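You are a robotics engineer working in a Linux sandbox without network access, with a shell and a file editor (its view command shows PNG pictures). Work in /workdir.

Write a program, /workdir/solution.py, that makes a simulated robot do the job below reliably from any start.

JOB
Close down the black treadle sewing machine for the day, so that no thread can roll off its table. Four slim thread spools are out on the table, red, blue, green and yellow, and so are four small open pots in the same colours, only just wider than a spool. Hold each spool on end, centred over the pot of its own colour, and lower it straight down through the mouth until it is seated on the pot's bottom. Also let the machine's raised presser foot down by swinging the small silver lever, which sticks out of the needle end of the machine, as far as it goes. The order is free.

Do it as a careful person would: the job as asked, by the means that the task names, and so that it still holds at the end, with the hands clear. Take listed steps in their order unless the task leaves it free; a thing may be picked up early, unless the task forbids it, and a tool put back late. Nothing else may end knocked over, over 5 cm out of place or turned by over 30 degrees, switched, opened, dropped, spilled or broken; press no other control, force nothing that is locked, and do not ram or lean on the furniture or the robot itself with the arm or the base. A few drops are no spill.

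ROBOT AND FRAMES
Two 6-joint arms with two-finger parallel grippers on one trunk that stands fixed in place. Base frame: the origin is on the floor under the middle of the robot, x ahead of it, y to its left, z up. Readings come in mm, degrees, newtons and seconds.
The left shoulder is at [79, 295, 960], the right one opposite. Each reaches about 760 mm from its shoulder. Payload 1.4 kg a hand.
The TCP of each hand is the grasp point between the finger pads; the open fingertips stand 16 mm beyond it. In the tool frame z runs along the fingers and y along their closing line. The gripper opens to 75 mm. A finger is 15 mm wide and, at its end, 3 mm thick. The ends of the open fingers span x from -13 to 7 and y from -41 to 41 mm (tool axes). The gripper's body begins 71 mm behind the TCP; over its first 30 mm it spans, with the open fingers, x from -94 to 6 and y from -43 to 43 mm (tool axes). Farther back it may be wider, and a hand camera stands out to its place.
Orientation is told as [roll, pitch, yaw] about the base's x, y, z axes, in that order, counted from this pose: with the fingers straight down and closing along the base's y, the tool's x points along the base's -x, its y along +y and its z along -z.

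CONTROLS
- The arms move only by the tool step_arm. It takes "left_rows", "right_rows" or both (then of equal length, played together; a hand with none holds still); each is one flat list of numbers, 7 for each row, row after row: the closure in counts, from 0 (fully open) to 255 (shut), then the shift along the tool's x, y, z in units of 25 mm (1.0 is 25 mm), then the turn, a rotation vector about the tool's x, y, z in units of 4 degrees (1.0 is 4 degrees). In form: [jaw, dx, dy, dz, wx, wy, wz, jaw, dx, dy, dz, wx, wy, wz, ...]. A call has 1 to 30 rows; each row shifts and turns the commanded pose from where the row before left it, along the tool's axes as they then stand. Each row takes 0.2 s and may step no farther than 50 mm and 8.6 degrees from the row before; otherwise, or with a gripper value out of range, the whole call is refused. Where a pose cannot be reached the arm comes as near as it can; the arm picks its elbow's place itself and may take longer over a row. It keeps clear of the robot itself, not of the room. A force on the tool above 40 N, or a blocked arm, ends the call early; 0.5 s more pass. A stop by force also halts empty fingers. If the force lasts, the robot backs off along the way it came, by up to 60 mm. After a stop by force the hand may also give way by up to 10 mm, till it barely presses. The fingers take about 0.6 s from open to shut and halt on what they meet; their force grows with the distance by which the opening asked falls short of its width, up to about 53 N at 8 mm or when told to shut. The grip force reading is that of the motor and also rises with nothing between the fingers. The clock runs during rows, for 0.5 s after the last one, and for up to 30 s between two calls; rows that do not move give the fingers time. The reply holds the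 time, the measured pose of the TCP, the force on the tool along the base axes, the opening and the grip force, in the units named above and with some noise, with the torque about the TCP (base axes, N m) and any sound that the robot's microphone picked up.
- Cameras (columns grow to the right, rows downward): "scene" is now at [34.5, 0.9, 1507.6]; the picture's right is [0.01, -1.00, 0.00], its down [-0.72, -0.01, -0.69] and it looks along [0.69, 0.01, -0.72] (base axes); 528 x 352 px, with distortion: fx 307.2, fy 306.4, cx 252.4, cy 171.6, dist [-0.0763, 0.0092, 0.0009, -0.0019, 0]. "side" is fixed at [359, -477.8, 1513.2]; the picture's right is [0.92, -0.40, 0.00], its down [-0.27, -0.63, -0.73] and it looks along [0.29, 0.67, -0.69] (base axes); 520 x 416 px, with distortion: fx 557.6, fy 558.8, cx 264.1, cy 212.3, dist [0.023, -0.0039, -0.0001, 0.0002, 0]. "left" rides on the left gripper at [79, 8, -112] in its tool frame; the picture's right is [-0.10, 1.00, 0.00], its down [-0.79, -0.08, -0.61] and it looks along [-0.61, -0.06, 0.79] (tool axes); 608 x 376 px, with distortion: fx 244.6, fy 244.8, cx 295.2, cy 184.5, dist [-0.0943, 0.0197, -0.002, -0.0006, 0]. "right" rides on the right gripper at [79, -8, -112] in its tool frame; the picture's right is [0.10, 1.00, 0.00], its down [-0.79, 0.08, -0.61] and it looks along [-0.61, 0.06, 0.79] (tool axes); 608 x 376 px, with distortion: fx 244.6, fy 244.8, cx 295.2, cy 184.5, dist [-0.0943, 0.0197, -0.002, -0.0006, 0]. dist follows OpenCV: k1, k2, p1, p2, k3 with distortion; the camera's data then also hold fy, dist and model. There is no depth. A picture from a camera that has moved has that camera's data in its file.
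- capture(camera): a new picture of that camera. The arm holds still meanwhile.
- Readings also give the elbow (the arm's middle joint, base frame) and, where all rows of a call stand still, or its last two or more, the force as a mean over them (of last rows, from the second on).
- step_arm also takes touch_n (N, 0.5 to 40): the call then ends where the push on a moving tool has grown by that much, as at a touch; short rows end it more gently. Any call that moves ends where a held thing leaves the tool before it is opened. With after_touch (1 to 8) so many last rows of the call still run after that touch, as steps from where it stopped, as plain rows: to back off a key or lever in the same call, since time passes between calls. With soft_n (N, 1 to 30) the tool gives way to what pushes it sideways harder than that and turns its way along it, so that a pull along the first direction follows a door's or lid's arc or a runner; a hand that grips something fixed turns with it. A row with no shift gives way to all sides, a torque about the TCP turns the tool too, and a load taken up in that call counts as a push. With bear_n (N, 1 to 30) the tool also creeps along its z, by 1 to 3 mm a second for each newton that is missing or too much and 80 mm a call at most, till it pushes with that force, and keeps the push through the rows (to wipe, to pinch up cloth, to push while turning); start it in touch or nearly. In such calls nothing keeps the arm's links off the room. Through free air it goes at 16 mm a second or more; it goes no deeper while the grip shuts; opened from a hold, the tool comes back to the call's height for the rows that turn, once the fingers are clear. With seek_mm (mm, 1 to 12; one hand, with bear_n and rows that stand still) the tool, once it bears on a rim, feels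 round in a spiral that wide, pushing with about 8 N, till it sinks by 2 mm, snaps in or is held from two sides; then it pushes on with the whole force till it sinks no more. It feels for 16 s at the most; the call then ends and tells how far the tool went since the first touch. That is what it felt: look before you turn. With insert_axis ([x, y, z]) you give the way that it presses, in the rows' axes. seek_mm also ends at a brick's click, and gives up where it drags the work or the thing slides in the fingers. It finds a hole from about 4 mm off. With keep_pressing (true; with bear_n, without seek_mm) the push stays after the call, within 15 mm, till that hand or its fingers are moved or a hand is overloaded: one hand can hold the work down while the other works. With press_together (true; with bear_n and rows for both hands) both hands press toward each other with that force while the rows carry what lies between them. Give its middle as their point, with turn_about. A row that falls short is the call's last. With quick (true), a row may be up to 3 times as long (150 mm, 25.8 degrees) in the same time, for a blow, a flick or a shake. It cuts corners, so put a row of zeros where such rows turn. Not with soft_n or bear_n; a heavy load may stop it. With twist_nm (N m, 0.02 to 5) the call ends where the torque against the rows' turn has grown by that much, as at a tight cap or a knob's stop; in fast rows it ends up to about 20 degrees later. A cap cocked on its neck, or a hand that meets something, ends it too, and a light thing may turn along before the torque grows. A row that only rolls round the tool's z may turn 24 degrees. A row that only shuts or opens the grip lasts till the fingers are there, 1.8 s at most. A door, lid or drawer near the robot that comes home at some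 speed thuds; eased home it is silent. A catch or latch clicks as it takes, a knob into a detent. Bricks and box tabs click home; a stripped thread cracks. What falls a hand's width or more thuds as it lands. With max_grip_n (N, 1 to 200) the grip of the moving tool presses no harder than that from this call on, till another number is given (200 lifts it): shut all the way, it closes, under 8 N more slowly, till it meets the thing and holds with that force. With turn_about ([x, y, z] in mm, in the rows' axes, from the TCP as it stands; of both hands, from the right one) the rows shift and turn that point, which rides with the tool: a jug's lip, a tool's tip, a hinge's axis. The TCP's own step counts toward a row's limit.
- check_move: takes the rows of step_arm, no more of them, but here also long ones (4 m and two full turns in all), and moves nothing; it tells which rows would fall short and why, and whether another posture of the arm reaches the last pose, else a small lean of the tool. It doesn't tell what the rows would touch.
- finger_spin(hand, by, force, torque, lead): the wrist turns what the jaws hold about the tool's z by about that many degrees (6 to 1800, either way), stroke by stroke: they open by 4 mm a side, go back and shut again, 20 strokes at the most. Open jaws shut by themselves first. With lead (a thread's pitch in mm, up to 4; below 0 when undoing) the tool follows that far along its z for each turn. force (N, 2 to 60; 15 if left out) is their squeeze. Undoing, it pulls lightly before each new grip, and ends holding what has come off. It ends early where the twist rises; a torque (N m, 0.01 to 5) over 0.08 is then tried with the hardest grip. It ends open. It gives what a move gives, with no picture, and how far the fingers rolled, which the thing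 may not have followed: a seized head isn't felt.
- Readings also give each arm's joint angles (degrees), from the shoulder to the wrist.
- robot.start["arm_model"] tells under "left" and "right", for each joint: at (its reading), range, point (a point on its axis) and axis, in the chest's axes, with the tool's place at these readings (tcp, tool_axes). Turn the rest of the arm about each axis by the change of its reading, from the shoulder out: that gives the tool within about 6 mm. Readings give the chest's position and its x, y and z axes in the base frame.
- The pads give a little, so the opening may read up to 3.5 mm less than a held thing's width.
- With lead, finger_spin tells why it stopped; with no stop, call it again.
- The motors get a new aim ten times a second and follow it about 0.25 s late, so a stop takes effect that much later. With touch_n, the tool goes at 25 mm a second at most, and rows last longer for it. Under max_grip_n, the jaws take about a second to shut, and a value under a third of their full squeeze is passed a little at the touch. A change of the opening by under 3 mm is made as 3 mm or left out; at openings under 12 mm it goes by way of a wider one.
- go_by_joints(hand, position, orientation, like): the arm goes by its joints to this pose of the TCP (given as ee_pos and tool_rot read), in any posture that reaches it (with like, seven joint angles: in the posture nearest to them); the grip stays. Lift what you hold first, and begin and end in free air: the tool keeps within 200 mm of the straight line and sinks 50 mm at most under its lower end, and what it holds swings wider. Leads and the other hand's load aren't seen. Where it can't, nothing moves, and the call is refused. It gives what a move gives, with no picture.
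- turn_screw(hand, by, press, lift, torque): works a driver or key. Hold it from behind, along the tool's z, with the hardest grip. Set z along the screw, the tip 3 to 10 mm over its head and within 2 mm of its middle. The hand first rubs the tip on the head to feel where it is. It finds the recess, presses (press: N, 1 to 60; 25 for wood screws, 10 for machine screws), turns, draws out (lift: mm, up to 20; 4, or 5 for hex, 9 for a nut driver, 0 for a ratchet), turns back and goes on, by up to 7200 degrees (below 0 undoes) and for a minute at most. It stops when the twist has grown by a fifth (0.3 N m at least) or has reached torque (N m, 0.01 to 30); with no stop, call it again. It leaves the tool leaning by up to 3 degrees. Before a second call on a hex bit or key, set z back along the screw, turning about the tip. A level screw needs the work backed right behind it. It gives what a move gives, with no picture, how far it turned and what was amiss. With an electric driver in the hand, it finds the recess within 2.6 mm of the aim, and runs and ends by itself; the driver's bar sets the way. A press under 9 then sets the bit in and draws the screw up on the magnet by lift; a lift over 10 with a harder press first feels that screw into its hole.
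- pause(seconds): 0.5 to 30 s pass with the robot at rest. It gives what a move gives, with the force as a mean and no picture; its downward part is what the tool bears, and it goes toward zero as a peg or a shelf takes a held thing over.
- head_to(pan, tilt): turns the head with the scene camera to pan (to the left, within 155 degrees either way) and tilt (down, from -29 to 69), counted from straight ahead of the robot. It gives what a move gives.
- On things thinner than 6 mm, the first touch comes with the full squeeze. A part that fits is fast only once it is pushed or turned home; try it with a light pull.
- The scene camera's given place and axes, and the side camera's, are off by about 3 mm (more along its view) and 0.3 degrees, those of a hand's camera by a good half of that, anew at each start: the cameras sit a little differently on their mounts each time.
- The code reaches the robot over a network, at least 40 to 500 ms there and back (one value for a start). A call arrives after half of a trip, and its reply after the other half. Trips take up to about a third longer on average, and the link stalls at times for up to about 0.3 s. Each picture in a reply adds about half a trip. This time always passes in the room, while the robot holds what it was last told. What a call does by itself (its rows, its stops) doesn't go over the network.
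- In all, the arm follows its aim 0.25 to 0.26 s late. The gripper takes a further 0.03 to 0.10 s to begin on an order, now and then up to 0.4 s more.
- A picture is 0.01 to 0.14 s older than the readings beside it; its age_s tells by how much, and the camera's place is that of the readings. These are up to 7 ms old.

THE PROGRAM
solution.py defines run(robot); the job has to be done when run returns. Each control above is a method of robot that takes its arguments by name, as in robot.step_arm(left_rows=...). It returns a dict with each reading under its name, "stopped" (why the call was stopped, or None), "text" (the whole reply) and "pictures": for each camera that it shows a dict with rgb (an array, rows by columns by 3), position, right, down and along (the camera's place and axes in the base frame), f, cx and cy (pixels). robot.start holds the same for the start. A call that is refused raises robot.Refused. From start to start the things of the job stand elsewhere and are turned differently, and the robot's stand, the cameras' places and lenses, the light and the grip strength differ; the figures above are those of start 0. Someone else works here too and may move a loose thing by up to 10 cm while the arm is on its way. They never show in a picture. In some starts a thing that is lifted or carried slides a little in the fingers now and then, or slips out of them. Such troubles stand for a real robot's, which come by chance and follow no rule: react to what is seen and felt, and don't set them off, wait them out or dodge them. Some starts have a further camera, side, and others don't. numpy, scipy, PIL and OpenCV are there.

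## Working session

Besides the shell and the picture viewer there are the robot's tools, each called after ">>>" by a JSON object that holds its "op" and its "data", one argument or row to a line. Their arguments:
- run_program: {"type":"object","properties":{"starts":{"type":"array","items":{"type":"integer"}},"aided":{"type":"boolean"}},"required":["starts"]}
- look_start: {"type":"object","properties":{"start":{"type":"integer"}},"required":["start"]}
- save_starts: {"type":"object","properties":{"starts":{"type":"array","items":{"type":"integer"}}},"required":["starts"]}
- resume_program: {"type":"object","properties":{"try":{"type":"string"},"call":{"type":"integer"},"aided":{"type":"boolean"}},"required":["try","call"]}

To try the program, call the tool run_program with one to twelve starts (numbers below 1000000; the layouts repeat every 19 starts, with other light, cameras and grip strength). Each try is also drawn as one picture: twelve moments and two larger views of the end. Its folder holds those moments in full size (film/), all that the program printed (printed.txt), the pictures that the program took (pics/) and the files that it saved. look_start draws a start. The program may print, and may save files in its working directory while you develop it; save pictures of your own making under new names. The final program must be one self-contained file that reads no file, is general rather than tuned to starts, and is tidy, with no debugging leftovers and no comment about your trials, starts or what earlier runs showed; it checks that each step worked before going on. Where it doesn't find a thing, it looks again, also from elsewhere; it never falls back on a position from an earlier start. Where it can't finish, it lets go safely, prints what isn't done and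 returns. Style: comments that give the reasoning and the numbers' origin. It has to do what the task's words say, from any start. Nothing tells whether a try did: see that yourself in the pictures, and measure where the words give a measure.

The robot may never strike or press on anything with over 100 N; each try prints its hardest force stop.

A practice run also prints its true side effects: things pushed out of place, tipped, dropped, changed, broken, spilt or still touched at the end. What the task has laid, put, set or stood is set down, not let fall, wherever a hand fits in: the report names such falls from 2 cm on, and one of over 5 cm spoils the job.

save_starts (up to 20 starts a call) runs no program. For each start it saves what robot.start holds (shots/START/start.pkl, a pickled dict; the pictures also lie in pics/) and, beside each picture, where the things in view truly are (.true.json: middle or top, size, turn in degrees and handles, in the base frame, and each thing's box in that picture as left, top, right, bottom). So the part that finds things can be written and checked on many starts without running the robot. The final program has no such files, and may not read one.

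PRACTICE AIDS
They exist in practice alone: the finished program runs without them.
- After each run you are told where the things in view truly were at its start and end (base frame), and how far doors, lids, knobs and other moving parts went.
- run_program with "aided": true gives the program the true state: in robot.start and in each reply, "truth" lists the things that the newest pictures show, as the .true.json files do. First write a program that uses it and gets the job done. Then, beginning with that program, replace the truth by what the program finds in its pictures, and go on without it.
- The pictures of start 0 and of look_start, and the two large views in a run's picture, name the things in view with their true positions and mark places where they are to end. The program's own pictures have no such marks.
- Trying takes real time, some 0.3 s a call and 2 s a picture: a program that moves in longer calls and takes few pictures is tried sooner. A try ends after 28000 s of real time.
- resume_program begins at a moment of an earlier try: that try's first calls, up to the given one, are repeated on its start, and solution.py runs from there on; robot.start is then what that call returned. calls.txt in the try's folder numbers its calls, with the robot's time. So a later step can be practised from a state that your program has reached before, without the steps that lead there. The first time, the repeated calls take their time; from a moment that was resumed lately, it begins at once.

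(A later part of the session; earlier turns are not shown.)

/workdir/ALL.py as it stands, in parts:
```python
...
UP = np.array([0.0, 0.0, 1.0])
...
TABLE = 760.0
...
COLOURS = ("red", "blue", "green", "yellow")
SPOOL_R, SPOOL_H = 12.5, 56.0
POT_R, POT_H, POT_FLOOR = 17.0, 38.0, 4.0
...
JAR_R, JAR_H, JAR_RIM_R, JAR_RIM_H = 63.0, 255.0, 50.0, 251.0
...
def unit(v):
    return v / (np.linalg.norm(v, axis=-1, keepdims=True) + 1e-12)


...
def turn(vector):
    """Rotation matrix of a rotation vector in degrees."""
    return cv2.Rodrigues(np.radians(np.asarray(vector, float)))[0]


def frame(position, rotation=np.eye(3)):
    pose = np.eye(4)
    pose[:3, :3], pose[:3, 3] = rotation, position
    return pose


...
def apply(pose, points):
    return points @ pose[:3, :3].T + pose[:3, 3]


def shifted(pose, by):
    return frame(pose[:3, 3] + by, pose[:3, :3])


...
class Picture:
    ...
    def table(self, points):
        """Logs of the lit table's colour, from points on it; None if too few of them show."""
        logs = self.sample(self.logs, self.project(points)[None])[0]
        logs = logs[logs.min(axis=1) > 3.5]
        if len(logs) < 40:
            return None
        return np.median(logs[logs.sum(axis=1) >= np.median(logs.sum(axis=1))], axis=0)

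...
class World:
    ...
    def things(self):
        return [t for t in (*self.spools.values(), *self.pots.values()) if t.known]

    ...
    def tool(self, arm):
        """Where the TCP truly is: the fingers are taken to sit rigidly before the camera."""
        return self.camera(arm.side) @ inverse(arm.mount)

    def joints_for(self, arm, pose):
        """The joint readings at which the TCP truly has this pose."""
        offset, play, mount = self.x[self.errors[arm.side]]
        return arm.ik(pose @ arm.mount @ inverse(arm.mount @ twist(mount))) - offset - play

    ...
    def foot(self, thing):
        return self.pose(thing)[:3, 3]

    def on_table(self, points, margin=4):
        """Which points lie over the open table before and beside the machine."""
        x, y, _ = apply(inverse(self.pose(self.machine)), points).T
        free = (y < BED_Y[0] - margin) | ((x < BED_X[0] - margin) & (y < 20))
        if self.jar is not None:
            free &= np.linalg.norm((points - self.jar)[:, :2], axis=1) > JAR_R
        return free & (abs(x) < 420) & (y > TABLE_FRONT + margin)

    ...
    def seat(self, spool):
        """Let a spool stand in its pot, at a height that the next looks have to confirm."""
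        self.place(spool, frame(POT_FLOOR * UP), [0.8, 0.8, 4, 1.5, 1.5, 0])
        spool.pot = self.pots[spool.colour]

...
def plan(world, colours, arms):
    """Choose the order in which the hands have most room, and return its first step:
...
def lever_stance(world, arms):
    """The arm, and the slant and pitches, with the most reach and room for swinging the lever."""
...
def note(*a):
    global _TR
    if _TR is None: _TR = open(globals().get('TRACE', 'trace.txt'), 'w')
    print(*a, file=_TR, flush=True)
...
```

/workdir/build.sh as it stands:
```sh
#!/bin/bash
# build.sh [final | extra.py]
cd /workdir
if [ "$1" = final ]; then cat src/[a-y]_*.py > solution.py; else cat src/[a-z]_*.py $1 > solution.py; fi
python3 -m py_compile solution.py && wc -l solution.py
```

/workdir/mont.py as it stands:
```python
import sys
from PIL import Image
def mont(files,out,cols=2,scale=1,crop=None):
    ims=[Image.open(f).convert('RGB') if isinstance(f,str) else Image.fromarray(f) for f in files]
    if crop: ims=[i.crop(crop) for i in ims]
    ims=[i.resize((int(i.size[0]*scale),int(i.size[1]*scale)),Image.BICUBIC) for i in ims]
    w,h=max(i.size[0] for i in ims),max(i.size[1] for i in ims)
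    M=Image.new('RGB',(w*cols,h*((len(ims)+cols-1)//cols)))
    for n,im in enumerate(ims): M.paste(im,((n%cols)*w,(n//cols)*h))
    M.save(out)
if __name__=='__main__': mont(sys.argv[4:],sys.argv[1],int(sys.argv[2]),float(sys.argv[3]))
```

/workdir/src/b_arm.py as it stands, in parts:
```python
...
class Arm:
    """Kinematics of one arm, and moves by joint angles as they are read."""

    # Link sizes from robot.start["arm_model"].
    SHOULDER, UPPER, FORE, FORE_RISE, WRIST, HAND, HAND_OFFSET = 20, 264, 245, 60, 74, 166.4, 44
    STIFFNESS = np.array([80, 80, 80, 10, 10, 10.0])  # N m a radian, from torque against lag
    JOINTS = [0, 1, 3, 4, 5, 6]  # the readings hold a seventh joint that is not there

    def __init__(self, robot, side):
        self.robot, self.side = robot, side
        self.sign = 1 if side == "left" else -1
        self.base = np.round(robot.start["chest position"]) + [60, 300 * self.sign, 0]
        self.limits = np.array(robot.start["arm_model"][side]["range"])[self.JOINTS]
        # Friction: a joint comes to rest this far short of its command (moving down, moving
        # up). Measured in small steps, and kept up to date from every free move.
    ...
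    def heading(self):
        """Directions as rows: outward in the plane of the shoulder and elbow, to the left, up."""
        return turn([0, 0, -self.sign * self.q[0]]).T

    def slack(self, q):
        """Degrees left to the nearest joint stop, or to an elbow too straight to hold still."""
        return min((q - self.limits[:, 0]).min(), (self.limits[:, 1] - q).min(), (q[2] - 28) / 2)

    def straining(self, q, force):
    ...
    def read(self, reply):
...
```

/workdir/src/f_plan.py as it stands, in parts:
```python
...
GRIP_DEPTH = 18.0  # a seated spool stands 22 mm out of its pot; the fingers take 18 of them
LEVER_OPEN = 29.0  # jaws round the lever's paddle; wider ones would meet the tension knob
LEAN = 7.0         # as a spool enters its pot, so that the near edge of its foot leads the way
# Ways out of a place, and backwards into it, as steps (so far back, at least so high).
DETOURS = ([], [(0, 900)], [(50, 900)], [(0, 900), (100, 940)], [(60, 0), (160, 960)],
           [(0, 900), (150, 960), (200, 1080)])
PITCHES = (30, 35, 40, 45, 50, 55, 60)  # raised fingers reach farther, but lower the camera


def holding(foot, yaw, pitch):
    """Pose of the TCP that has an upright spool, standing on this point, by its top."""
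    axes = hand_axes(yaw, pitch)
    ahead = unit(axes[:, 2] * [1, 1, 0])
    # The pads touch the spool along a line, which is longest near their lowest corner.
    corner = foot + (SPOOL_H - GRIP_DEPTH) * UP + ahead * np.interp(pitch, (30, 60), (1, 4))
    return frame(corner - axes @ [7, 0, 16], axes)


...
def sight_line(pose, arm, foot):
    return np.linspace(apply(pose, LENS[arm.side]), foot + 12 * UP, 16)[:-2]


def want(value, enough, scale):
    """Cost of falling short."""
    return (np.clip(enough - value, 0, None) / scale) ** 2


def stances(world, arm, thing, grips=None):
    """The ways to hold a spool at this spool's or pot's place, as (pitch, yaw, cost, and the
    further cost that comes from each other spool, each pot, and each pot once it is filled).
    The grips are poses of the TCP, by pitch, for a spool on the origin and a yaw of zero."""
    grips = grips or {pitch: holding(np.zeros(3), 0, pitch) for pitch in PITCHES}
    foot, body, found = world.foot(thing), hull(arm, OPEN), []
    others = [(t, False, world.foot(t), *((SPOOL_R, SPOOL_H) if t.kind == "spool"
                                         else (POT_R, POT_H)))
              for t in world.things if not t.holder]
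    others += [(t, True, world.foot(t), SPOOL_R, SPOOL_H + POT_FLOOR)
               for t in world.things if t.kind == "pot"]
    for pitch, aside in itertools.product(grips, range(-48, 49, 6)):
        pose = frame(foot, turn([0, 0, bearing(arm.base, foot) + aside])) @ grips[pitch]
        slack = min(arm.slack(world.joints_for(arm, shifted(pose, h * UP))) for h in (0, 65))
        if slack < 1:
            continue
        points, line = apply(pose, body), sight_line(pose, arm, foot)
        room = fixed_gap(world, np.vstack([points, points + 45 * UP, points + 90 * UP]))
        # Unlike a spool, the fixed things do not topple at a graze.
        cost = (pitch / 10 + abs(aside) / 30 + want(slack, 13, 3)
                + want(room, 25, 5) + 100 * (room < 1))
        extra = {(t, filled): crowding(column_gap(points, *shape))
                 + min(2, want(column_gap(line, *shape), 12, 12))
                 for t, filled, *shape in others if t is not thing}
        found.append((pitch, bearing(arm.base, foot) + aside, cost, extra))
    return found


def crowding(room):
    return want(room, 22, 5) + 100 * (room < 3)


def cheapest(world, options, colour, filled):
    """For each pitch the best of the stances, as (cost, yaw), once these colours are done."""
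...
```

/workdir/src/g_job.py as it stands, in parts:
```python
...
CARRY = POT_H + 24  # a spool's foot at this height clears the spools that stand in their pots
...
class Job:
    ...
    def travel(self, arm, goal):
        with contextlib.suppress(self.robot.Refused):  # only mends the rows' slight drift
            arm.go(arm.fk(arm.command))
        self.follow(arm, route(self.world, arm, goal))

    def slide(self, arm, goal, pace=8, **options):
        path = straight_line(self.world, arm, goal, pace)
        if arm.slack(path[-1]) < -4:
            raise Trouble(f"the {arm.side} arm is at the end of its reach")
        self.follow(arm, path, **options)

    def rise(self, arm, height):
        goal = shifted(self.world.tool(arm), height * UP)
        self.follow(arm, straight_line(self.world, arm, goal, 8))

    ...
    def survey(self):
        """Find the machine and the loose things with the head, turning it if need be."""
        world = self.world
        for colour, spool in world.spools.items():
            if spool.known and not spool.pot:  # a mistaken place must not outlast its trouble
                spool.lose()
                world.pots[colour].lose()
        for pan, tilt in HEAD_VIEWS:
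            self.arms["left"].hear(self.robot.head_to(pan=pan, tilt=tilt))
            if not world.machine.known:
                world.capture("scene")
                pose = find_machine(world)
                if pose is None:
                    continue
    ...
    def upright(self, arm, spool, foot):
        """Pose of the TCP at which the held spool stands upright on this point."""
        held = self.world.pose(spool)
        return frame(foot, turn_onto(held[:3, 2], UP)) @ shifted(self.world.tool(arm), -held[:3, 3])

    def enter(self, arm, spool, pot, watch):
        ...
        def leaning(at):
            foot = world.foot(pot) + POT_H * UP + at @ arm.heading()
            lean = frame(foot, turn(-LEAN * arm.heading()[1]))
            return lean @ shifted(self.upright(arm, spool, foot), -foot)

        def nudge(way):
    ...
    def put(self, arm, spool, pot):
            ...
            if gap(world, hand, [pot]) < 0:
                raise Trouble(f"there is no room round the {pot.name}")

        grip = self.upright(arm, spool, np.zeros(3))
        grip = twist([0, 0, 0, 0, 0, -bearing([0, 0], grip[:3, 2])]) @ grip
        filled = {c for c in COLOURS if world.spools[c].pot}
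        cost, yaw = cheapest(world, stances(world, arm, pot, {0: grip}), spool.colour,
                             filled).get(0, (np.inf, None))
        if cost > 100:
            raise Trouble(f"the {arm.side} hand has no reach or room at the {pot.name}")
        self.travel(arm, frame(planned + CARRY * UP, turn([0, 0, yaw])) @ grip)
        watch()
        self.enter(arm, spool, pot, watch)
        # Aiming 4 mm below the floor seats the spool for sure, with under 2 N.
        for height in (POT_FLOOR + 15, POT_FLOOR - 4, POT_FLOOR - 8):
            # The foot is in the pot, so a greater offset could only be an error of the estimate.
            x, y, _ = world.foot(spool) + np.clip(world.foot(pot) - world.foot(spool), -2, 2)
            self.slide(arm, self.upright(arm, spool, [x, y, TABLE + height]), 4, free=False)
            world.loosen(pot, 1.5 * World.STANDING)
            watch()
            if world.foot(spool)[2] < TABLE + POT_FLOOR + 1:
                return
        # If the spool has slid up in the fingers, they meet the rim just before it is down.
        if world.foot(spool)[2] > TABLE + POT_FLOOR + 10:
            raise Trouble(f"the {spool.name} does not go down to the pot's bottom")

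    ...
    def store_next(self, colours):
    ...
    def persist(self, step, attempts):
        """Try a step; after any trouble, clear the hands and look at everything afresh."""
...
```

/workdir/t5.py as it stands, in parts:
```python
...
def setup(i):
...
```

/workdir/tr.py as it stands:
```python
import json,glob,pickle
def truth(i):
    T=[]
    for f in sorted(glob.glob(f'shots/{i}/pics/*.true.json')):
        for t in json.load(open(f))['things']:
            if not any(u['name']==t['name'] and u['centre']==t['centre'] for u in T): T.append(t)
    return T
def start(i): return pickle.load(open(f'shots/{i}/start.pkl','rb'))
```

```bash
cd /workdir; rm -rf src_bak7; cp -r src src_bak7; python3 - <<'E'
def sub(p,old,new):
    s=open(p).read(); assert s.count(old)==1,(p,old,s.count(old)); open(p,'w').write(s.replace(old,new))
p='src/f_plan.py'
sub(p,'''LEAN = 7.0         # as a spool enters its pot, so that the near edge of its foot leads the way
''','''LEANS = (7, 10, 13)  # of a spool entering its pot; with more, the camera would meet the table
DRAG = 34          # how much nearer a far pot may be drawn; by 50 mm it would be out of place
''')
sub(p,'''def stances(world, arm, thing, grips=None):
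''','''def within_reach(world, arm, pose):
    """The pose, drawn towards the shoulder as far as it takes to leave the elbow some bend."""
    for _ in range(DRAG // 2):
        if world.joints_for(arm, pose)[2] < arm.BENT + 3:
            pose = shifted(pose, 2 * unit((arm.base - pose[:3, 3]) * [1, 1, 0]))
    return pose


def entry(world, arm, pose, foot):
    """For a spool that is held upright on this point: the least lean with which its foot
    reaches over the mouth of a pot there, and the arm's slack at that."""
    outward = unit((foot - arm.base) * [1, 1, 0])

    def slack(lean):
        over = frame(foot + 4 * outward + (POT_H + 7) * UP, turn(lean * np.cross(outward, UP)))
        return arm.slack(world.joints_for(arm, over @ shifted(pose, -foot)))

    lean = max(LEANS, key=lambda lean: min(slack(lean), 2))
    return lean, slack(lean)


def stances(world, arm, thing, grips=None):
''')
sub(p,'''        if slack < 1:
            continue
        points, line = apply(pose, body), sight_line(pose, arm, foot)
''','''        points, line, cost = apply(pose, body), sight_line(pose, arm, foot), 0
        if slack < 1 and thing.kind == "pot" and entry(world, arm, pose, foot)[1] > 1:
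            # As a last resort, the leaning spool enters a far pot and draws it nearer.
            near = within_reach(world, arm, pose)
            points = np.vstack([points, apply(near, body)])
            slack = arm.slack(world.joints_for(arm, near))
            cost = 25 + np.linalg.norm((near - pose)[:3, 3]) / 2
        if slack < 1:
            continue
''')
sub(p,'''        cost = (pitch / 10 + abs(aside) / 30 + want(slack, 13, 3)
                + want(room, 25, 5) + 100 * (room < 1))
''','''        cost += (pitch / 10 + abs(aside) / 30 + want(slack, 13, 3)
                 + want(room, 25, 5) + 100 * (room < 1))
''')
p='src/b_arm.py'
sub(p,'''    JOINTS = [0, 1, 3''','''    BENT = 28  # with its elbow straighter than this, the arm does not hold still
    JOINTS = [0, 1, 3''')
sub(p,'''        """Degrees left to the nearest joint stop, or to an elbow too straight to hold still."""
        return min((q - self.limits[:, 0]).min(), (self.limits[:, 1] - q).min(), (q[2] - 28) / 2)
''','''        """Degrees left to the nearest joint stop, or to too straight an elbow."""
        return min(*(q - self.limits[:, 0]), *(self.limits[:, 1] - q), (q[2] - self.BENT) / 2)
''')
p='src/g_job.py'
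sub(p,'''        goal = shifted(self.world.tool(arm), height * UP)
''','''        goal = within_reach(self.world, arm, shifted(self.world.tool(arm), height * UP))
''')
sub(p,'''        world = self.world

        def place():  # of the foot''','''        world = self.world
        lean, _ = entry(world, arm, self.upright(arm, spool, world.foot(pot)), world.foot(pot))

        def place():  # of the foot''')
sub(p,'''            lean = frame(foot, turn(-LEAN * arm.heading()[1]))
            return lean @ shifted(self.upright(arm, spool, foot), -foot)
''','''            tilted = frame(foot, turn(-lean * arm.heading()[1]))
            return tilted @ shifted(self.upright(arm, spool, foot), -foot)
''')
sub(p,'''        self.travel(arm, frame(planned + CARRY * UP, turn([0, 0, yaw])) @ grip)
''','''        over = frame(planned + CARRY * UP, turn([0, 0, yaw])) @ grip
        self.travel(arm, within_reach(world, arm, over))
''')
sub(p,'''            self.slide(arm, self.upright(arm, spool, [x, y, TABLE + height]), 4, free=False)
''','''            aim = self.upright(arm, spool, [x, y, TABLE + height])
            drag = (within_reach(world, arm, aim) - aim)[:3, 3]  # a far pot comes along
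            self.slide(arm, shifted(aim, drag), 4, free=False)
            pot.anchor, planned = shifted(pot.anchor, drag), planned + drag
''')
E
grep -n "LEAN\b" src/*.py; ./build.sh; cat mock.py | head -60; cat x5.py | head -40
```

```text
1835 solution.py
# crude mock: perfect arms, perfect sight; only to catch Python errors and route failures
from t5 import *
import lib
class Rb:
    class Refused(Exception): pass
    def head_to(s,**k): return {}
def make(i):
    rb=Rb(); rb.start=tr.start(i); job=Job(rb); w0=setup(i); w=job.world
    job.sim=0
    def send(self,aims,**o):
        job.sim+=0.2*len(aims)+0.6
        self.command=aims[-1]; self.q=aims[-1]-self.lead.mean(0)
        if o.get('max_grip_n'): self.opening=15.5 if w.tool(self)[2,3]>828 else 23.
        elif self.jaw<255: self.opening=75*(1-self.jaw/255)
        if self.opening==15.5:
            self.sounds='click'
            if job.lever<1: self.q=self.stop
            self.stop=self.q
    def go(self,pose): self.q=self.ik(pose); self.command=self.q+self.lead.mean(0); job.sim+=1
    Arm.send,Arm.go,Arm.hear=send,go,lambda s,r:r
    def look(self,name): job.sim+=0.4; self.name=name; return set(self.things)|{self.machine},set()
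    World.look=look; World.capture=lambda s,n:None
    lib.find_machine=lambda w:w0.pose(w0.machine); lib.find_jar=lambda w:setattr(w,'jar_sight',w0.jar_sight)
    def ft(w):
        for c in COLOURS:
            for a,b in((w.spools[c],w0.spools[c]),(w.pots[c],w0.pots[c])):
                if a.anchor is None: w.place(a,w0.pose(b),w.STANDING)
    lib.find_things=ft
    return job
if __name__=='__main__':
  for i in map(int,sys.argv[1:]):
    job=make(i); t0=time.time(); job.run(); print(i,'sim',round(job.sim),job.tries,job.lever,'%.0fs'%(time.time()-t0))
  job=make(i); job.clear_hands(); job.survey(); w=job.world
  c,arm,p,y,_=plan(w,['blue'],list(job.arms.values())); job.eyes=[arm.side]; job.take(arm,w.spools[c],y,p); f=w.foot(w.spools[c]); job.clear_hands(); print('set down',f,w.foot(w.spools[c]))
  w.spools[c].lose(); [job.search(a) for a in job.arms.values()]; print('search ok')

# ======== fault injection (practice only)
_look2 = World.look
def _flook(self, name):
    t = getattr(self, 'ghost', None)
    if t is None: return _look2(self, name)
    a = t.anchor; t.anchor = None
    try: seen, missing = _look2(self, name)
    finally: t.anchor = a
    return seen | {t}, missing
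World.look = _flook
_store_next, _jfollow, _rise = Job.store_next, Job.follow, Job.rise
def _fstore(self, colours):
    w = self.world
    if not hasattr(self, 'rng'):
        self.rng = np.random.default_rng(int(abs(self.robot.start['right_ee_pos'][1] * 10 + self.robot.start['left_ee_pos'][0] * 1000)))
        self.faults, self.hit = list(FAULTS), set()
    self.count = self.drop = None; w.ghost = None
    colour = plan(w, colours, list(self.arms.values()))[0]
    if colour in self.hit or not self.faults: return _store_next(self, colours)
    self.hit.add(colour); kind = self.faults.pop(0)
    if kind == 'drop':
        self.drop = self.rng.choice([15, 30, 45, 62]); note('FAULT drop', colour, self.drop)
        return _store_next(self, [colour])
    thing = (w.spools if kind == 'spool' else w.pots)[colour]; true = w.foot(thing); anchor = thing.anchor
    for _ in range(200):
        a = self.rng.uniform(0, 6.283); d = self.rng.uniform(25, 100) * np.array([np.cos(a), np.sin(a), 0])
        if not w.on_table((true + d)[None], 25)[0] or min(np.linalg.norm(true + d - w.foot(t)) for t in w.things if t is not thing) < 50: continue
        thing.anchor = shifted(anchor, d)
        try: plan(w, [colour], list(self.arms.values())); break
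        except Trouble: thing.anchor = anchor
    else: return _store_next(self, colours)
    w.ghost = thing; self.wait = int(self.rng.integers(1, 4 if kind == 'spool' else 3)); self.kind = kind
    note('FAULT moved', thing.name, 'true', true, 'believed', w.foot(thing), 'after moves', self.wait)
    return _store_next(self, [colour])
def _ffollow(self, arm, path, **k):
    try: return _jfollow(self, arm, path, **k)
    finally:
        if getattr(self, 'count', None) is not None:
            self.count -= 1
```

```bash
cd /workdir; cat lib.py | head -8; cat t5.py | head -30; cat > t52.py <<'E'
from t5 import *
import lib,collections
from multiprocessing import Pool
def full(w,arms):
    left=list(COLOURS); kept={c:w.spools[c].anchor for c in COLOURS}; out=[]
    try:
        while left:
            c,arm,p,_,_=plan(w,left,arms); left.remove(c); w.seat(w.spools[c]); out.append((c,arm.side,p))
        lever_stance(w,arms); return None
    except Trouble as e: return str(e)
    finally:
        for c in COLOURS: w.place(w.spools[c],kept[c],w.STANDING)
def go(i):
    w=setup(i); arms=list(w.arms.values()); rng=np.random.default_rng(i); R=[]; entry0=lib.entry
    for k in range(int(sys.argv[1])):
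        t=w.things[k%8]; a0=t.anchor.copy()
        for _ in range(100):
            a=rng.uniform(0,6.283); f=a0[:3,3]+rng.uniform(30,100)*np.array([np.cos(a),np.sin(a),0])
            if w.on_table(f[None],22)[0] and np.linalg.norm((f-w.jar)[:2])>JAR_R+25 and min(np.linalg.norm(f-w.foot(o)) for o in w.things if o is not t)>45: break
        else: continue
        t.anchor=frame(f); new=full(w,arms)
        lib.entry=lambda *a:(7,-9); old=full(w,arms); lib.entry=entry0
        R.append((i,t.name,f[:2].round(),round(min(np.linalg.norm((f-a.base)[:2]) for a in arms)),round(np.linalg.norm((f-w.jar)[:2])-JAR_R),round(min(np.linalg.norm(f-w.foot(o)) for o in w.things if o is not t)),old,new))
        t.anchor=a0
    return R
if __name__=='__main__':
    with Pool(2) as p: R=sum(p.map(go,range(19)),[])
    print(len(R),'old fails',sum(r[6] is not None for r in R),'new fails',sum(r[7] is not None for r in R))
    for r in R:
        if r[6] or r[7]: print(*r[:6],'| old',(r[6] or '')[-22:],'| new',(r[7] or '')[-22:])
E
nproc; time OMP_NUM_THREADS=1 timeout 570 python3 t52.py 8
```

```text
import glob,os
PARTS=sorted(glob.glob('/workdir/src/[a-y]_*.py'))
exec(compile(''.join(open(f).read() for f in PARTS),'all','exec'))
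import tr,time,vis
from mont import mont
np.set_printoptions(precision=1,suppress=True,linewidth=200)
from lib import *
import an2,sys
def setup(i):
    s=tr.start(i)
    class Rb:
        start=s
    rb=Rb(); arms={k:Arm(rb,k) for k in('left','right')}; w=World(rb,arms); arms['left'].partner=arms['right']; arms['right'].partner=arms['left']; T=tr.truth(i)
    lv=[t for t in T if 'lever' in t['name']][0]
    M=frame(np.r_[lv['pivot'][:2],760],turn([0,0,np.degrees(np.arctan2(lv['axis'][1],lv['axis'][0]))]))
    w.place(w.machine,M,[5,5,0,0,0,2]); w.jar_sight=(frame(apply(M,np.array([317,-223,JAR_RIM_H+100.]))),np.array([0,0,-100.]))
    for c,k,f,_ in an2.objects(i): w.place((w.spools if k=='spool' else w.pots)[c],frame(f),w.STANDING)
    return w
if __name__=='__main__':
  for i in range(19):
    w=setup(i); left=list(COLOURS); o=[]; t0=time.time()
    while left:
        try: c,arm,p,y1,y2=plan(w,left,list(w.arms.values()))
        except Trouble as e: o.append(str(e)); break
        sp,pt=w.spools[c],w.pots[c]; other=[a for a in w.arms.values() if a is not arm][0]
        P=[holding(w.foot(sp),y1,p),holding(w.foot(pt),y2,p)]
        g=[gap(w,apply(q,hull(arm,OPEN)),(sp,)) if k==0 else gap(w,apply(q,hull(arm,OPEN)),(sp,pt)) for k,q in enumerate(P)]
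        lo=lookout(w,other,[w.foot(sp),w.foot(pt)],P)
        o.append('%s%s p%d g%d/%d s%d lo%s'%(c[0],arm.side[0].upper(),p,*g,min(arm.ik(q)[2] for q in (P[0],shifted(P[0],65*UP),shifted(P[1],65*UP))),'-' if lo is None else '%d/%d'%(np.linalg.norm(apply(lo,LENS[other.side])-w.foot(pt)),np.degrees(np.arccos(lo[:3,1]@P[1][:3,1])))))
        w.seat(sp); left.remove(c)
    print(i,' | '.join(o),'%.1fs'%(time.time()-t0))
2
real	9m30.013s
user	0m0.252s
sys	0m0.075s
```

```bash
cd /workdir; pkill -f t52.py; python3 - <<'E'
s=open('t52.py').read()
a=s.index('def full'); b=s.index('def go')
s=s[:a]+'''def full(w,arms):
    options={(t,arm):stances(w,arm,t) for t in w.things for arm in arms}; res=[]
    for drag in (False,True):
        opt={k:[o for o in v if drag or not o[4]] for k,v in options.items()}
        @functools.cache
        def step(colour,filled):
            ways=[1000]
            for arm in arms:
                take,put=(cheapest(w,[o[:4] for o in opt[t,arm]],colour,filled) for t in (w.spools[colour],w.pots[colour]))
                ways+=[take[p][0]+put[p][0] for p in take if p in put]
            return min(ways)
        order=min(itertools.permutations(COLOURS),key=lambda o:sum(step(c,frozenset(o[:k])) for k,c in enumerate(o)))
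        res.append(' '.join('%s%d'%(c[0],step(c,frozenset(order[:k]))) for k,c in enumerate(order) if step(c,frozenset(order[:k]))>100) or None)
    return res
import inspect
src=open('src/f_plan.py').read(); src=src[src.index('def stances'):src.index('def crowding')].replace('cost, extra))','cost, extra, len(points)>len(body)))'); exec(src)
'''+s[b:]
s=s.replace("new=full(w,arms)\n        lib.entry=lambda *a:(7,-9); old=full(w,arms); lib.entry=entry0","old,new=full(w,arms)")
open('t52.py','w').write(s)
E
time OMP_NUM_THREADS=1 timeout 570 python3 t52.py 8
```

```text
152 old fails 5 new fails 5
4 yellow spool [ 775. -114.] 738 98 113 | old y1000 | new y1000
5 yellow spool [738. -86.] 711 26 65 | old y162 | new y162
6 yellow spool [754. -72.] 731 33 55 | old y1000 | new y1000
11 yellow spool [ 760. -132.] 719 42 118 | old y1000 | new y1000
15 yellow spool [ 788. -122.] 749 87 133 | old y1000 | new y1000
real	2m40.681s
user	5m2.106s
sys	0m0.473s
```

```bash
cd /workdir; python3 - <<'E'
def sub(p,old,new):
    s=open(p).read(); assert s.count(old)==1,(p,old,s.count(old)); open(p,'w').write(s.replace(old,new))
p='src/f_plan.py'
sub(p,'''PITCHES = (30, 35, 40, 45, 50, 55, 60)  # raised''','''PITCHES = (30, 35, 40, 45, 50, 55, 60, 66)  # raised''')
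sub(p,'''    corner = foot + (SPOOL_H - GRIP_DEPTH) * UP + ahead * np.interp(pitch, (30, 60), (1, 4))
''','''    # At the highest pitch only a shallow grip keeps the camera off the table.
    depth = np.interp(pitch, (60, 66), (GRIP_DEPTH, 12))
    corner = foot + (SPOOL_H - depth) * UP + ahead * np.interp(pitch, (30, 60), (1, 4))
''')
sub(p,'''        if slack < 1 and thing.kind == "pot" and entry(world, arm, pose, foot)[1] > 1:
            # As a last resort, the leaning spool enters a far pot and draws it nearer.
            near = within_reach(world, arm, pose)
            points = np.vstack([points, apply(near, body)])
            slack = arm.slack(world.joints_for(arm, near))
            cost = 25 + np.linalg.norm((near - pose)[:3, 3]) / 2
''','''        if slack < 1 and (thing.kind == "spool" or entry(world, arm, pose, foot)[1] > 1):
            # Last resorts: a far spool is lifted aslant, and a far pot is entered by the
            # leaning spool, which draws it nearer.
            near = pose if thing.kind == "spool" else within_reach(world, arm, pose)
            points = np.vstack([points, apply(near, body)])
            slack = arm.slack(world.joints_for(arm, near))
            cost = 25 + np.linalg.norm((near - pose)[:3, 3]) / 2
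''')
E
cat > t53.py <<'E'
import sys,glob
import tr,an2,numpy as np
def load(d):
    G={}; exec(''.join(open(f).read() for f in sorted(glob.glob(d+'/[a-y]_*.py'))),G)
    src=open('t5.py').read(); G.update(tr=tr,an2=an2); exec(src[src.index('def setup'):src.index("if __name__")],G); return G
A,B=load('src_bak7'),load('src')
def go(i):
    out=[]
    for G in (A,B):
        w=G['setup'](i); rng=np.random.default_rng(i); left=list(G['COLOURS']); o=[]
        for s in w.arms: w.x[w.errors[s][0]]=w.OFFSET*rng.standard_normal(6)
        while left:
            try: c,arm,p,y1,y2=G['plan'](w,left,list(w.arms.values()))
            except G['Trouble'] as e: o.append('X'); break
            o.append((c,arm.side,p,round(y1),round(y2))); w.seat(w.spools[c]); left.remove(c)
        out.append(o)
    return i,'same' if out[0]==out[1] else out
from multiprocessing import Pool
with Pool(2) as p: print(*p.map(go,range(19)),sep=' ')
E
time OMP_NUM_THREADS=1 timeout 300 python3 t53.py; time OMP_NUM_THREADS=1 timeout 270 python3 t52.py 8
```

```text
(0, 'same') (1, 'same') (2, 'same') (3, 'same') (4, 'same') (5, 'same') (6, 'same') (7, 'same') (8, 'same') (9, 'same') (10, 'same') (11, 'same') (12, 'same') (13, 'same') (14, 'same') (15, 'same') (16, 'same') (17, 'same') (18, 'same')
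152 old fails 3 new fails 2
4 yellow spool [ 775. -114.] 738 98 113 | old y1000 | new 
5 yellow spool [738. -86.] 711 26 65 | old y162 | new y162
15 yellow spool [ 788. -122.] 749 87 133 | old y1000 | new y1000
real	1m34.706s
user	2m59.120s
sys	0m0.668s

real	3m10.340s
user	5m59.438s
sys	0m0.483s
```

```bash
cd /workdir; python3 - <<'E'
p='src/f_plan.py'; s=open(p).read()
old='''    corner = foot + (SPOOL_H - depth) * UP + ahead * np.interp(pitch, (30, 60), (1, 4))
'''
new='''    corner = foot + (SPOOL_H - depth) * UP + ahead * np.interp(pitch, (30, 60, 66), (1, 4, 2))
'''
assert old in s; open(p,'w').write(s.replace(old,new))
E
cat > t54.py <<'E'
from t5 import *
for i in range(19):
    w=setup(i); L=w.arms['left']; o=[]
    d=[round(np.linalg.norm((w.foot(t)-L.base)[:2])) for t in (w.spools['yellow'],w.pots['yellow'])]
    for k in range(2):
        try:
            c,arm,p,y1,y2=plan(w,['yellow'],[L]); f=w.foot(w.pots[c]); h=holding(f,y2,p)
            o.append('p%d lean%d drag%d'%(p,entry(w,L,h,f)[0],np.linalg.norm((within_reach(w,L,h)-h)[:3,3])))
        except Trouble: o.append('-')
        for c in ('red','blue','green'): w.seat(w.spools[c])
    print(i,d,o)
E
OMP_NUM_THREADS=1 python3 t54.py
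```

```text
0 [729, 763] ['-', '-']
1 [732, 754] ['-', '-']
2 [705, 763] ['-', '-']
3 [753, 683] ['-', '-']
4 [756, 785] ['-', '-']
5 [692, 739] ['p60 lean7 drag17', 'p60 lean7 drag17']
6 [734, 741] ['-', '-']
7 [704, 742] ['p60 lean10 drag20', 'p60 lean10 drag20']
8 [669, 736] ['p55 lean13 drag34', 'p55 lean13 drag34']
9 [756, 699] ['-', '-']
10 [709, 659] ['p60 lean7 drag0', 'p60 lean7 drag0']
11 [751, 726] ['-', '-']
12 [717, 666] ['p60 lean7 drag0', 'p60 lean7 drag0']
13 [748, 792] ['-', '-']
14 [654, 680] ['p55 lean7 drag0', 'p55 lean7 drag0']
15 [769, 810] ['-', '-']
16 [749, 733] ['-', '-']
17 [691, 748] ['p60 lean13 drag33', 'p60 lean13 drag33']
18 [778, 738] ['-', '-']
```

```bash
cd /workdir; grep -n "100\b" src/f_plan.py src/g_job.py | grep -v "height\|100, 940"; python3 - <<'E'
def sub(p,old,new):
    s=open(p).read(); assert s.count(old)==1,(p,old,s.count(old)); open(p,'w').write(s.replace(old,new))
p='src/f_plan.py'
sub(p,"cost = 25 + np.linalg.norm((near - pose)[:3, 3]) / 2","cost = 20 + np.linalg.norm((near - pose)[:3, 3])")
sub(p,"+ 100 * (room < 1))","+ BARRED * (room < 1))")
sub(p,"+ 100 * (room < 3)","+ BARRED * (room < 3)")
sub(p,"    if cost > 100:\n","    if cost > BARRED:\n")
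sub(p,"lower the camera\n","lower the camera\nBARRED = 200  # the cost of a collision, above any sum of mere drawbacks\n")
sub('src/g_job.py',"if cost > 100:","if cost > BARRED:")
E
OMP_NUM_THREADS=1 python3 t54.py | grep p[56]; OMP_NUM_THREADS=1 timeout 300 python3 t53.py
cat > x8.py <<'E'

# ======== experiment: the yellow pair with the left arm only, to reach its limits
_plan = plan
def plan(world, colours, arms):
    r = _plan(world, colours, [world.arms['left']]); note('PLAN', r[0], r[2:]); return r
_entry = entry
def EXPERIMENT(job):
    def step():
        while not job.world.spools['yellow'].pot and job.tries['yellow'] < 3: job.store_next(['yellow'])
    job.persist(step, 3); job.persist(job.finish, 1)
E
./build.sh x8.py
```

```text
src/f_plan.py:125:                 + want(room, 25, 5) + 100 * (room < 1))
src/f_plan.py:134:    return want(room, 22, 5) + 100 * (room < 3)
src/f_plan.py:171:    if cost > 100:
src/f_plan.py:201:    return pose if cost < 100 else None
src/f_plan.py:237:    pitches, ways = np.arange(-10, 90, 3), [(100, None, None)]
src/g_job.py:170:        self.travel(arm, over(100, 70))
src/g_job.py:261:        if cost > 100:
src/g_job.py:414:            if world.tool(arm)[2, 3] < TABLE + 100:
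0 [729, 763] ['p66 lean10 drag24', 'p66 lean10 drag26']
1 [732, 754] ['p66 lean7 drag15', 'p66 lean7 drag15']
2 [705, 763] ['p66 lean13 drag32', 'p66 lean13 drag32']
5 [692, 739] ['p60 lean7 drag17', 'p60 lean7 drag17']
6 [734, 741] ['p66 lean10 drag26', 'p66 lean7 drag3']
7 [704, 742] ['p66 lean7 drag0', 'p66 lean7 drag0']
8 [669, 736] ['p60 lean10 drag23', 'p60 lean10 drag23']
10 [709, 659] ['p60 lean7 drag0', 'p60 lean7 drag0']
12 [717, 666] ['p60 lean7 drag0', 'p60 lean7 drag0']
14 [654, 680] ['p55 lean7 drag0', 'p55 lean7 drag0']
17 [691, 748] ['p60 lean13 drag33', 'p60 lean13 drag33']
(0, 'same') (1, 'same') (2, 'same') (3, 'same') (4, 'same') (5, 'same') (6, 'same') (7, 'same') (8, 'same') (9, 'same') (10, 'same') (11, 'same') (12, 'same') (13, 'same') (14, 'same') (15, 'same') (16, 'same') (17, 'same') (18, 'same')
1849 solution.py
```

>>> {"op": "run_program", "data": {
  "starts": [1,5,6,7,8,17],
  "aided": true
}}

```text
start 1: the program ran to its end; ended at 140 s after 71 calls; force stops 0; side effects: none; picture: runs/029_start1/film.png
truly, at the start (base frame, mm): thread spool middle [473.0, 98.0, 788.0], turned 24.0 degrees; bead pot middle [443.0, 35.0, 779.0], turned -114.0 degrees; thread spool middle [537.0, 46.0, 788.0], turned 12.0 degrees; bead pot middle [513.0, -5.0, 779.0], turned 85.0 degrees; thread spool middle [598.0, -8.0, 788.0], turned 88.0 degrees; bead pot middle [580.0, -66.0, 779.0], turned 173.0 degrees; thread spool middle [673.0, -100.0, 788.0], turned -13.0 degrees; bead pot middle [653.0, -165.0, 779.0], turned -96.0 degrees; treadle machine foot lever middle [687.0, 123.0, 847.0], turned to 50.0 degrees (shut 0.0, open 50.0); red sash middle [254.0, 276.0, 727.0], its own corners [[176.0, 273.0, 605.0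], [292.0, 155.0, 761.0], [386.0, 223.0, 762.0], [258.0, 350.0, 627.0]], 54% lying open; tied bundle middle [436.0, 390.0, 798.0], turned -45.0 degrees; treadle machine needle bar middle [718.0, 102.0, 881.0], slid to 0.0 (shut 0.0, open 28.0)
truly, at the end (base frame, mm): thread spool middle [473.0, 98.0, 788.0], turned 24.0 degrees; bead pot middle [443.0, 35.0, 779.0], turned -114.0 degrees; thread spool middle [537.0, 46.0, 788.0], turned 12.0 degrees; bead pot middle [513.0, -5.0, 779.0], turned 85.0 degrees; thread spool middle [598.0, -8.0, 788.0], turned 88.0 degrees; bead pot middle [580.0, -66.0, 779.0], turned 173.0 degrees; thread spool middle [636.0, -154.0, 792.0], turned -25.0 degrees; bead pot middle [636.0, -154.0, 779.0], turned -103.0 degrees; treadle machine foot lever middle [687.0, 123.0, 847.0], turned to 50.0 degrees (shut 0.0, open 50.0); tied bundle middle [436.0, 390.0, 798.0], turned -45.0 degrees; red sash middle [254.0, 276.0, 727.0], its own corners [[176.0, 273.0, 605.0], [292.0, 155.0, 761.0], [386.0, 223.0, 762.0], [258.0, 350.0, 627.0]], 54% lying open; pattern box middle [618.0, 448.0, 812.0], turned -45.0 degrees
truly, parts that move: treadle machine foot lever turns from 0 (shut) to 50 (open) degrees: 50 at the start, 50 to 50 on the way, 50 at the end; treadle machine needle bar slides from 0 (shut) to 28 (open) mm: 0 at the start, 0 to 0 on the way, 0 at the end; treadle machine presser foot slides from 0 (shut) to 12 (open) mm: 11.5 at the start, 11.5 to 11.5 on the way, 11.5 at the end
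no hand has the reach and the room for the yellow spool and pot

start 5: the program ran to its end; ended at 133 s after 69 calls; force stops 0; side effects: none; picture: runs/029_start5/film.png
truly, at the start (base frame, mm): thread spool middle [457.0, 185.0, 788.0], turned 90.0 degrees; bead pot middle [410.0, 133.0, 779.0], turned -87.0 degrees; thread spool middle [576.0, 124.0, 788.0], turned 33.0 degrees; bead pot middle [516.0, 93.0, 779.0], turned -47.0 degrees; thread spool middle [626.0, 42.0, 788.0], turned 11.0 degrees; bead pot middle [553.0, 35.0, 779.0], turned -94.0 degrees; thread spool middle [667.0, -33.0, 788.0], turned -87.0 degrees; bead pot middle [677.0, -107.0, 779.0], turned 148.0 degrees; treadle machine foot lever middle [687.0, 194.0, 847.0], turned to 50.0 degrees (shut 0.0, open 50.0); red sash middle [254.0, 347.0, 727.0], its own corners [[176.0, 344.0, 605.0], [292.0, 226.0, 761.0], [386.0, 294.0, 762.0], [258.0, 421.0, 627.0]], 54% lying open; tied bundle middle [436.0, 461.0, 798.0], turned -45.0 degrees; treadle machine needle bar middle [718.0, 173.0, 881.0], slid to 0.0 (shut 0.0, open 28.0); rag ball middle [709.0, 328.0, 799.0], turned -45.0 degrees
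truly, at the end (base frame, mm): thread spool middle [457.0, 185.0, 788.0], turned 90.0 degrees; bead pot middle [410.0, 133.0, 779.0], turned -87.0 degrees; thread spool middle [576.0, 124.0, 788.0], turned 33.0 degrees; bead pot middle [516.0, 93.0, 779.0], turned -47.0 degrees; thread spool middle [626.0, 42.0, 788.0], turned 11.0 degrees; bead pot middle [553.0, 35.0, 779.0], turned -94.0 degrees; thread spool middle [669.0, -103.0, 792.0], turned -116.0 degrees; bead pot middle [669.0, -103.0, 779.0], turned 144.0 degrees; treadle machine foot lever middle [687.0, 194.0, 847.0], turned to 50.0 degrees (shut 0.0, open 50.0); tied bundle middle [436.0, 461.0, 798.0], turned -45.0 degrees; red sash middle [254.0, 347.0, 727.0], its own corners [[176.0, 344.0, 605.0], [292.0, 226.0, 761.0], [386.0, 294.0, 762.0], [258.0, 421.0, 627.0]], 54% lying open; pattern box middle [618.0, 519.0, 812.0], turned -45.0 degrees
truly, parts that move: treadle machine foot lever turns from 0 (shut) to 50 (open) degrees: 50 at the start, 50 to 50 on the way, 50 at the end; treadle machine needle bar slides from 0 (shut) to 28 (open) mm: 0 at the start, 0 to 0 on the way, 0 at the end; treadle machine presser foot slides from 0 (shut) to 12 (open) mm: 11.5 at the start, 11.5 to 11.5 on the way, 11.5 at the end

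start 6: the program ran to its end; ended at 131 s after 65 calls; force stops 0; side effects: none; picture: runs/029_start6/film.png
truly, at the start (base frame, mm): thread spool middle [472.0, 190.0, 788.0], turned 123.0 degrees; bead pot middle [416.0, 130.0, 779.0], turned 161.0 degrees; thread spool middle [577.0, 95.0, 788.0], turned 170.0 degrees; bead pot middle [512.0, 65.0, 779.0], turned 14.0 degrees; thread spool middle [628.0, 41.0, 788.0], turned 120.0 degrees; bead pot middle [571.0, -17.0, 779.0], turned 90.0 degrees; thread spool middle [719.0, -23.0, 788.0], turned 177.0 degrees; bead pot middle [699.0, -75.0, 779.0], turned -64.0 degrees; treadle machine foot lever middle [686.0, 194.0, 847.0], turned to 50.0 degrees (shut 0.0, open 50.0); tied bundle middle [436.0, 461.0, 798.0], turned -45.0 degrees; red sash middle [254.0, 347.0, 727.0], its own corners [[176.0, 344.0, 605.0], [292.0, 226.0, 761.0], [386.0, 294.0, 762.0], [258.0, 421.0, 627.0]], 54% lying open; pattern box middle [618.0, 519.0, 812.0], turned -45.0 degrees
truly, at the end (base frame, mm): thread spool middle [472.0, 190.0, 788.0], turned 123.0 degrees; bead pot middle [416.0, 130.0, 779.0], turned 161.0 degrees; thread spool middle [577.0, 95.0, 788.0], turned 170.0 degrees; bead pot middle [512.0, 65.0, 779.0], turned 14.0 degrees; thread spool middle [628.0, 41.0, 788.0], turned 120.0 degrees; bead pot middle [571.0, -17.0, 779.0], turned 90.0 degrees; thread spool middle [693.0, -72.0, 792.0], turned 160.0 degrees; bead pot middle [693.0, -72.0, 779.0], turned -63.0 degrees; treadle machine foot lever middle [686.0, 194.0, 847.0], turned to 50.0 degrees (shut 0.0, open 50.0); tied bundle middle [436.0, 461.0, 798.0], turned -45.0 degrees; red sash middle [254.0, 347.0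, 727.0], its own corners [[176.0, 344.0, 605.0], [292.0, 226.0, 761.0], [386.0, 294.0, 762.0], [258.0, 421.0, 627.0]], 54% lying open; pattern box middle [618.0, 519.0, 812.0], turned -45.0 degrees
truly, parts that move: treadle machine foot lever turns from 0 (shut) to 50 (open) degrees: 50 at the start, 50 to 50 on the way, 50 at the end; treadle machine needle bar slides from 0 (shut) to 28 (open) mm: 0 at the start, 0 to 0 on the way, 0 at the end; treadle machine presser foot slides from 0 (shut) to 12 (open) mm: 11.5 at the start, 11.5 to 11.5 on the way, 11.5 at the end; treadle machine stitch dial turns from 0 (shut) to 140 (open) degrees: 0 at the start, 0 to 0 on the way, 0 at the end

start 7: the program ran to its end; ended at 174 s after 79 calls; force stops 0; side effects: none; picture: runs/029_start7/film.png
truly, at the start (base frame, mm): thread spool middle [507.0, 148.0, 788.0], turned 174.0 degrees; bead pot middle [438.0, 156.0, 779.0], turned 176.0 degrees; thread spool middle [571.0, 113.0, 788.0], turned -75.0 degrees; bead pot middle [527.0, 62.0, 779.0], turned -122.0 degrees; thread spool middle [619.0, 84.0, 788.0], turned 163.0 degrees; bead pot middle [591.0, 40.0, 779.0], turned 25.0 degrees; thread spool middle [687.0, -20.0, 788.0], turned -158.0 degrees; bead pot middle [680.0, -107.0, 779.0], turned 95.0 degrees; treadle machine foot lever middle [686.0, 194.0, 847.0], turned to 50.0 degrees (shut 0.0, open 50.0); red sash middle [254.0, 347.0, 727.0], its own corners [[176.0, 344.0, 605.0], [292.0, 226.0, 761.0], [386.0, 294.0, 762.0], [258.0, 421.0, 627.0]], 54% lying open; tied bundle middle [436.0, 461.0, 798.0], turned -45.0 degrees; treadle machine needle bar middle [718.0, 173.0, 881.0], slid to 0.0 (shut 0.0, open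 28.0)
truly, at the end (base frame, mm): thread spool middle [507.0, 148.0, 788.0], turned 174.0 degrees; bead pot middle [438.0, 156.0, 779.0], turned 176.0 degrees; thread spool middle [571.0, 113.0, 788.0], turned -75.0 degrees; bead pot middle [527.0, 62.0, 779.0], turned -122.0 degrees; thread spool middle [619.0, 84.0, 788.0], turned 163.0 degrees; bead pot middle [591.0, 40.0, 779.0], turned 25.0 degrees; thread spool middle [687.0, -20.0, 788.0], turned -158.0 degrees; bead pot middle [680.0, -107.0, 779.0], turned 95.0 degrees; treadle machine foot lever middle [686.0, 194.0, 847.0], turned to 50.0 degrees (shut 0.0, open 50.0); tied bundle middle [436.0, 461.0, 798.0], turned -45.0 degrees; red sash middle [254.0, 347.0, 727.0], its own corners [[176.0, 344.0, 605.0], [292.0, 226.0, 761.0], [386.0, 294.0, 762.0], [258.0, 421.0, 627.0]], 54% lying open
truly, parts that move: treadle machine foot lever turns from 0 (shut) to 50 (open) degrees: 50 at the start, 50 to 50 on the way, 50 at the end; treadle machine needle bar slides from 0 (shut) to 28 (open) mm: 0 at the start, 0 to 0 on the way, 0 at the end; treadle machine presser foot slides from 0 (shut) to 12 (open) mm: 11.5 at the start, 11.5 to 11.5 on the way, 11.5 at the end
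the yellow spool is not seen where it was
the yellow spool is not seen where it was
the yellow spool is not seen where it was

start 8: the program ran to its end; ended at 151 s after 69 calls; force stops 0; side effects: none; picture: runs/029_start8/film.png
truly, at the start (base frame, mm): thread spool middle [463.0, 166.0, 788.0], turned 158.0 degrees; bead pot middle [433.0, 106.0, 779.0], turned -79.0 degrees; thread spool middle [581.0, 106.0, 788.0], turned 28.0 degrees; bead pot middle [525.0, 55.0, 779.0], turned 26.0 degrees; thread spool middle [622.0, 57.0, 788.0], turned -45.0 degrees; bead pot middle [575.0, 19.0, 779.0], turned 170.0 degrees; thread spool middle [672.0, 31.0, 788.0], turned 50.0 degrees; bead pot middle [692.0, -78.0, 779.0], turned -49.0 degrees; treadle machine foot lever middle [687.0, 194.0, 847.0], turned to 50.0 degrees (shut 0.0, open 50.0); red sash middle [254.0, 347.0, 727.0], its own corners [[176.0, 344.0, 605.0], [292.0, 226.0, 761.0], [386.0, 294.0, 762.0], [258.0, 421.0, 627.0]], 54% lying open; tied bundle middle [436.0, 461.0, 798.0], turned -45.0 degrees; treadle machine needle bar middle [718.0, 173.0, 881.0], slid to 0.0 (shut 0.0, open 28.0)
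truly, at the end (base frame, mm): thread spool middle [463.0, 166.0, 788.0], turned 158.0 degrees; bead pot middle [433.0, 106.0, 779.0], turned -79.0 degrees; thread spool middle [581.0, 106.0, 788.0], turned 28.0 degrees; bead pot middle [525.0, 55.0, 779.0], turned 26.0 degrees; thread spool middle [622.0, 57.0, 788.0], turned -45.0 degrees; bead pot middle [575.0, 19.0, 779.0], turned 170.0 degrees; thread spool middle [675.0, -68.0, 792.0], turned 87.0 degrees; bead pot middle [675.0, -69.0, 779.0], turned -59.0 degrees; treadle machine foot lever middle [687.0, 194.0, 847.0], turned to 50.0 degrees (shut 0.0, open 50.0); tied bundle middle [436.0, 461.0, 798.0], turned -45.0 degrees; red sash middle [254.0, 347.0, 727.0], its own corners [[176.0, 344.0, 605.0], [292.0, 226.0, 761.0], [386.0, 294.0, 762.0], [258.0, 421.0, 627.0]], 54% lying open; pattern box middle [618.0, 519.0, 812.0], turned -45.0 degrees
truly, parts that move: treadle machine foot lever turns from 0 (shut) to 50 (open) degrees: 50 at the start, 50 to 50 on the way, 50 at the end; treadle machine needle bar slides from 0 (shut) to 28 (open) mm: 0 at the start, 0 to 0 on the way, 0 at the end; treadle machine presser foot slides from 0 (shut) to 12 (open) mm: 11.5 at the start, 11.5 to 11.5 on the way, 11.5 at the end; treadle machine stitch dial turns from 0 (shut) to 140 (open) degrees: 0 at the start, 0 to 0 on the way, 0 at the end

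start 17: the program ran to its end; ended at 132 s after 65 calls; force stops 0; side effects: none; picture: runs/029_start17/film.png
truly, at the start (base frame, mm): thread spool middle [482.0, 199.0, 788.0], turned 73.0 degrees; bead pot middle [426.0, 147.0, 779.0], turned -166.0 degrees; thread spool middle [535.0, 134.0, 788.0], turned -89.0 degrees; bead pot middle [452.0, 76.0, 779.0], turned 42.0 degrees; thread spool middle [625.0, 17.0, 788.0], turned -104.0 degrees; bead pot middle [581.0, 47.0, 779.0], turned -69.0 degrees; thread spool middle [663.0, -37.0, 788.0], turned -9.0 degrees; bead pot middle [721.0, -51.0, 779.0], turned 137.0 degrees; treadle machine foot lever middle [687.0, 194.0, 847.0], turned to 50.0 degrees (shut 0.0, open 50.0); tied bundle middle [436.0, 461.0, 798.0], turned -45.0 degrees; red sash middle [254.0, 347.0, 727.0], its own corners [[176.0, 344.0, 605.0], [292.0, 226.0, 761.0], [386.0, 294.0, 762.0], [258.0, 421.0, 627.0]], 54% lying open; pattern box middle [618.0, 519.0, 812.0], turned -45.0 degrees
truly, at the end (base frame, mm): thread spool middle [482.0, 199.0, 788.0], turned 73.0 degrees; bead pot middle [426.0, 147.0, 779.0], turned -166.0 degrees; thread spool middle [535.0, 134.0, 788.0], turned -89.0 degrees; bead pot middle [452.0, 76.0, 779.0], turned 42.0 degrees; thread spool middle [625.0, 17.0, 788.0], turned -104.0 degrees; bead pot middle [581.0, 47.0, 779.0], turned -69.0 degrees; thread spool middle [695.0, -35.0, 792.0], turned 4.0 degrees; bead pot middle [695.0, -35.0, 779.0], turned 141.0 degrees; treadle machine foot lever middle [687.0, 194.0, 847.0], turned to 50.0 degrees (shut 0.0, open 50.0); tied bundle middle [436.0, 461.0, 798.0], turned -45.0 degrees; red sash middle [254.0, 347.0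, 727.0], its own corners [[176.0, 344.0, 605.0], [292.0, 226.0, 761.0], [386.0, 294.0, 762.0], [258.0, 421.0, 627.0]], 54% lying open; pattern box middle [618.0, 519.0, 812.0], turned -45.0 degrees
truly, parts that move: treadle machine foot lever turns from 0 (shut) to 50 (open) degrees: 50 at the start, 50 to 50 on the way, 50 at the end; treadle machine needle bar slides from 0 (shut) to 28 (open) mm: 0 at the start, 0 to 0 on the way, 0 at the end
```

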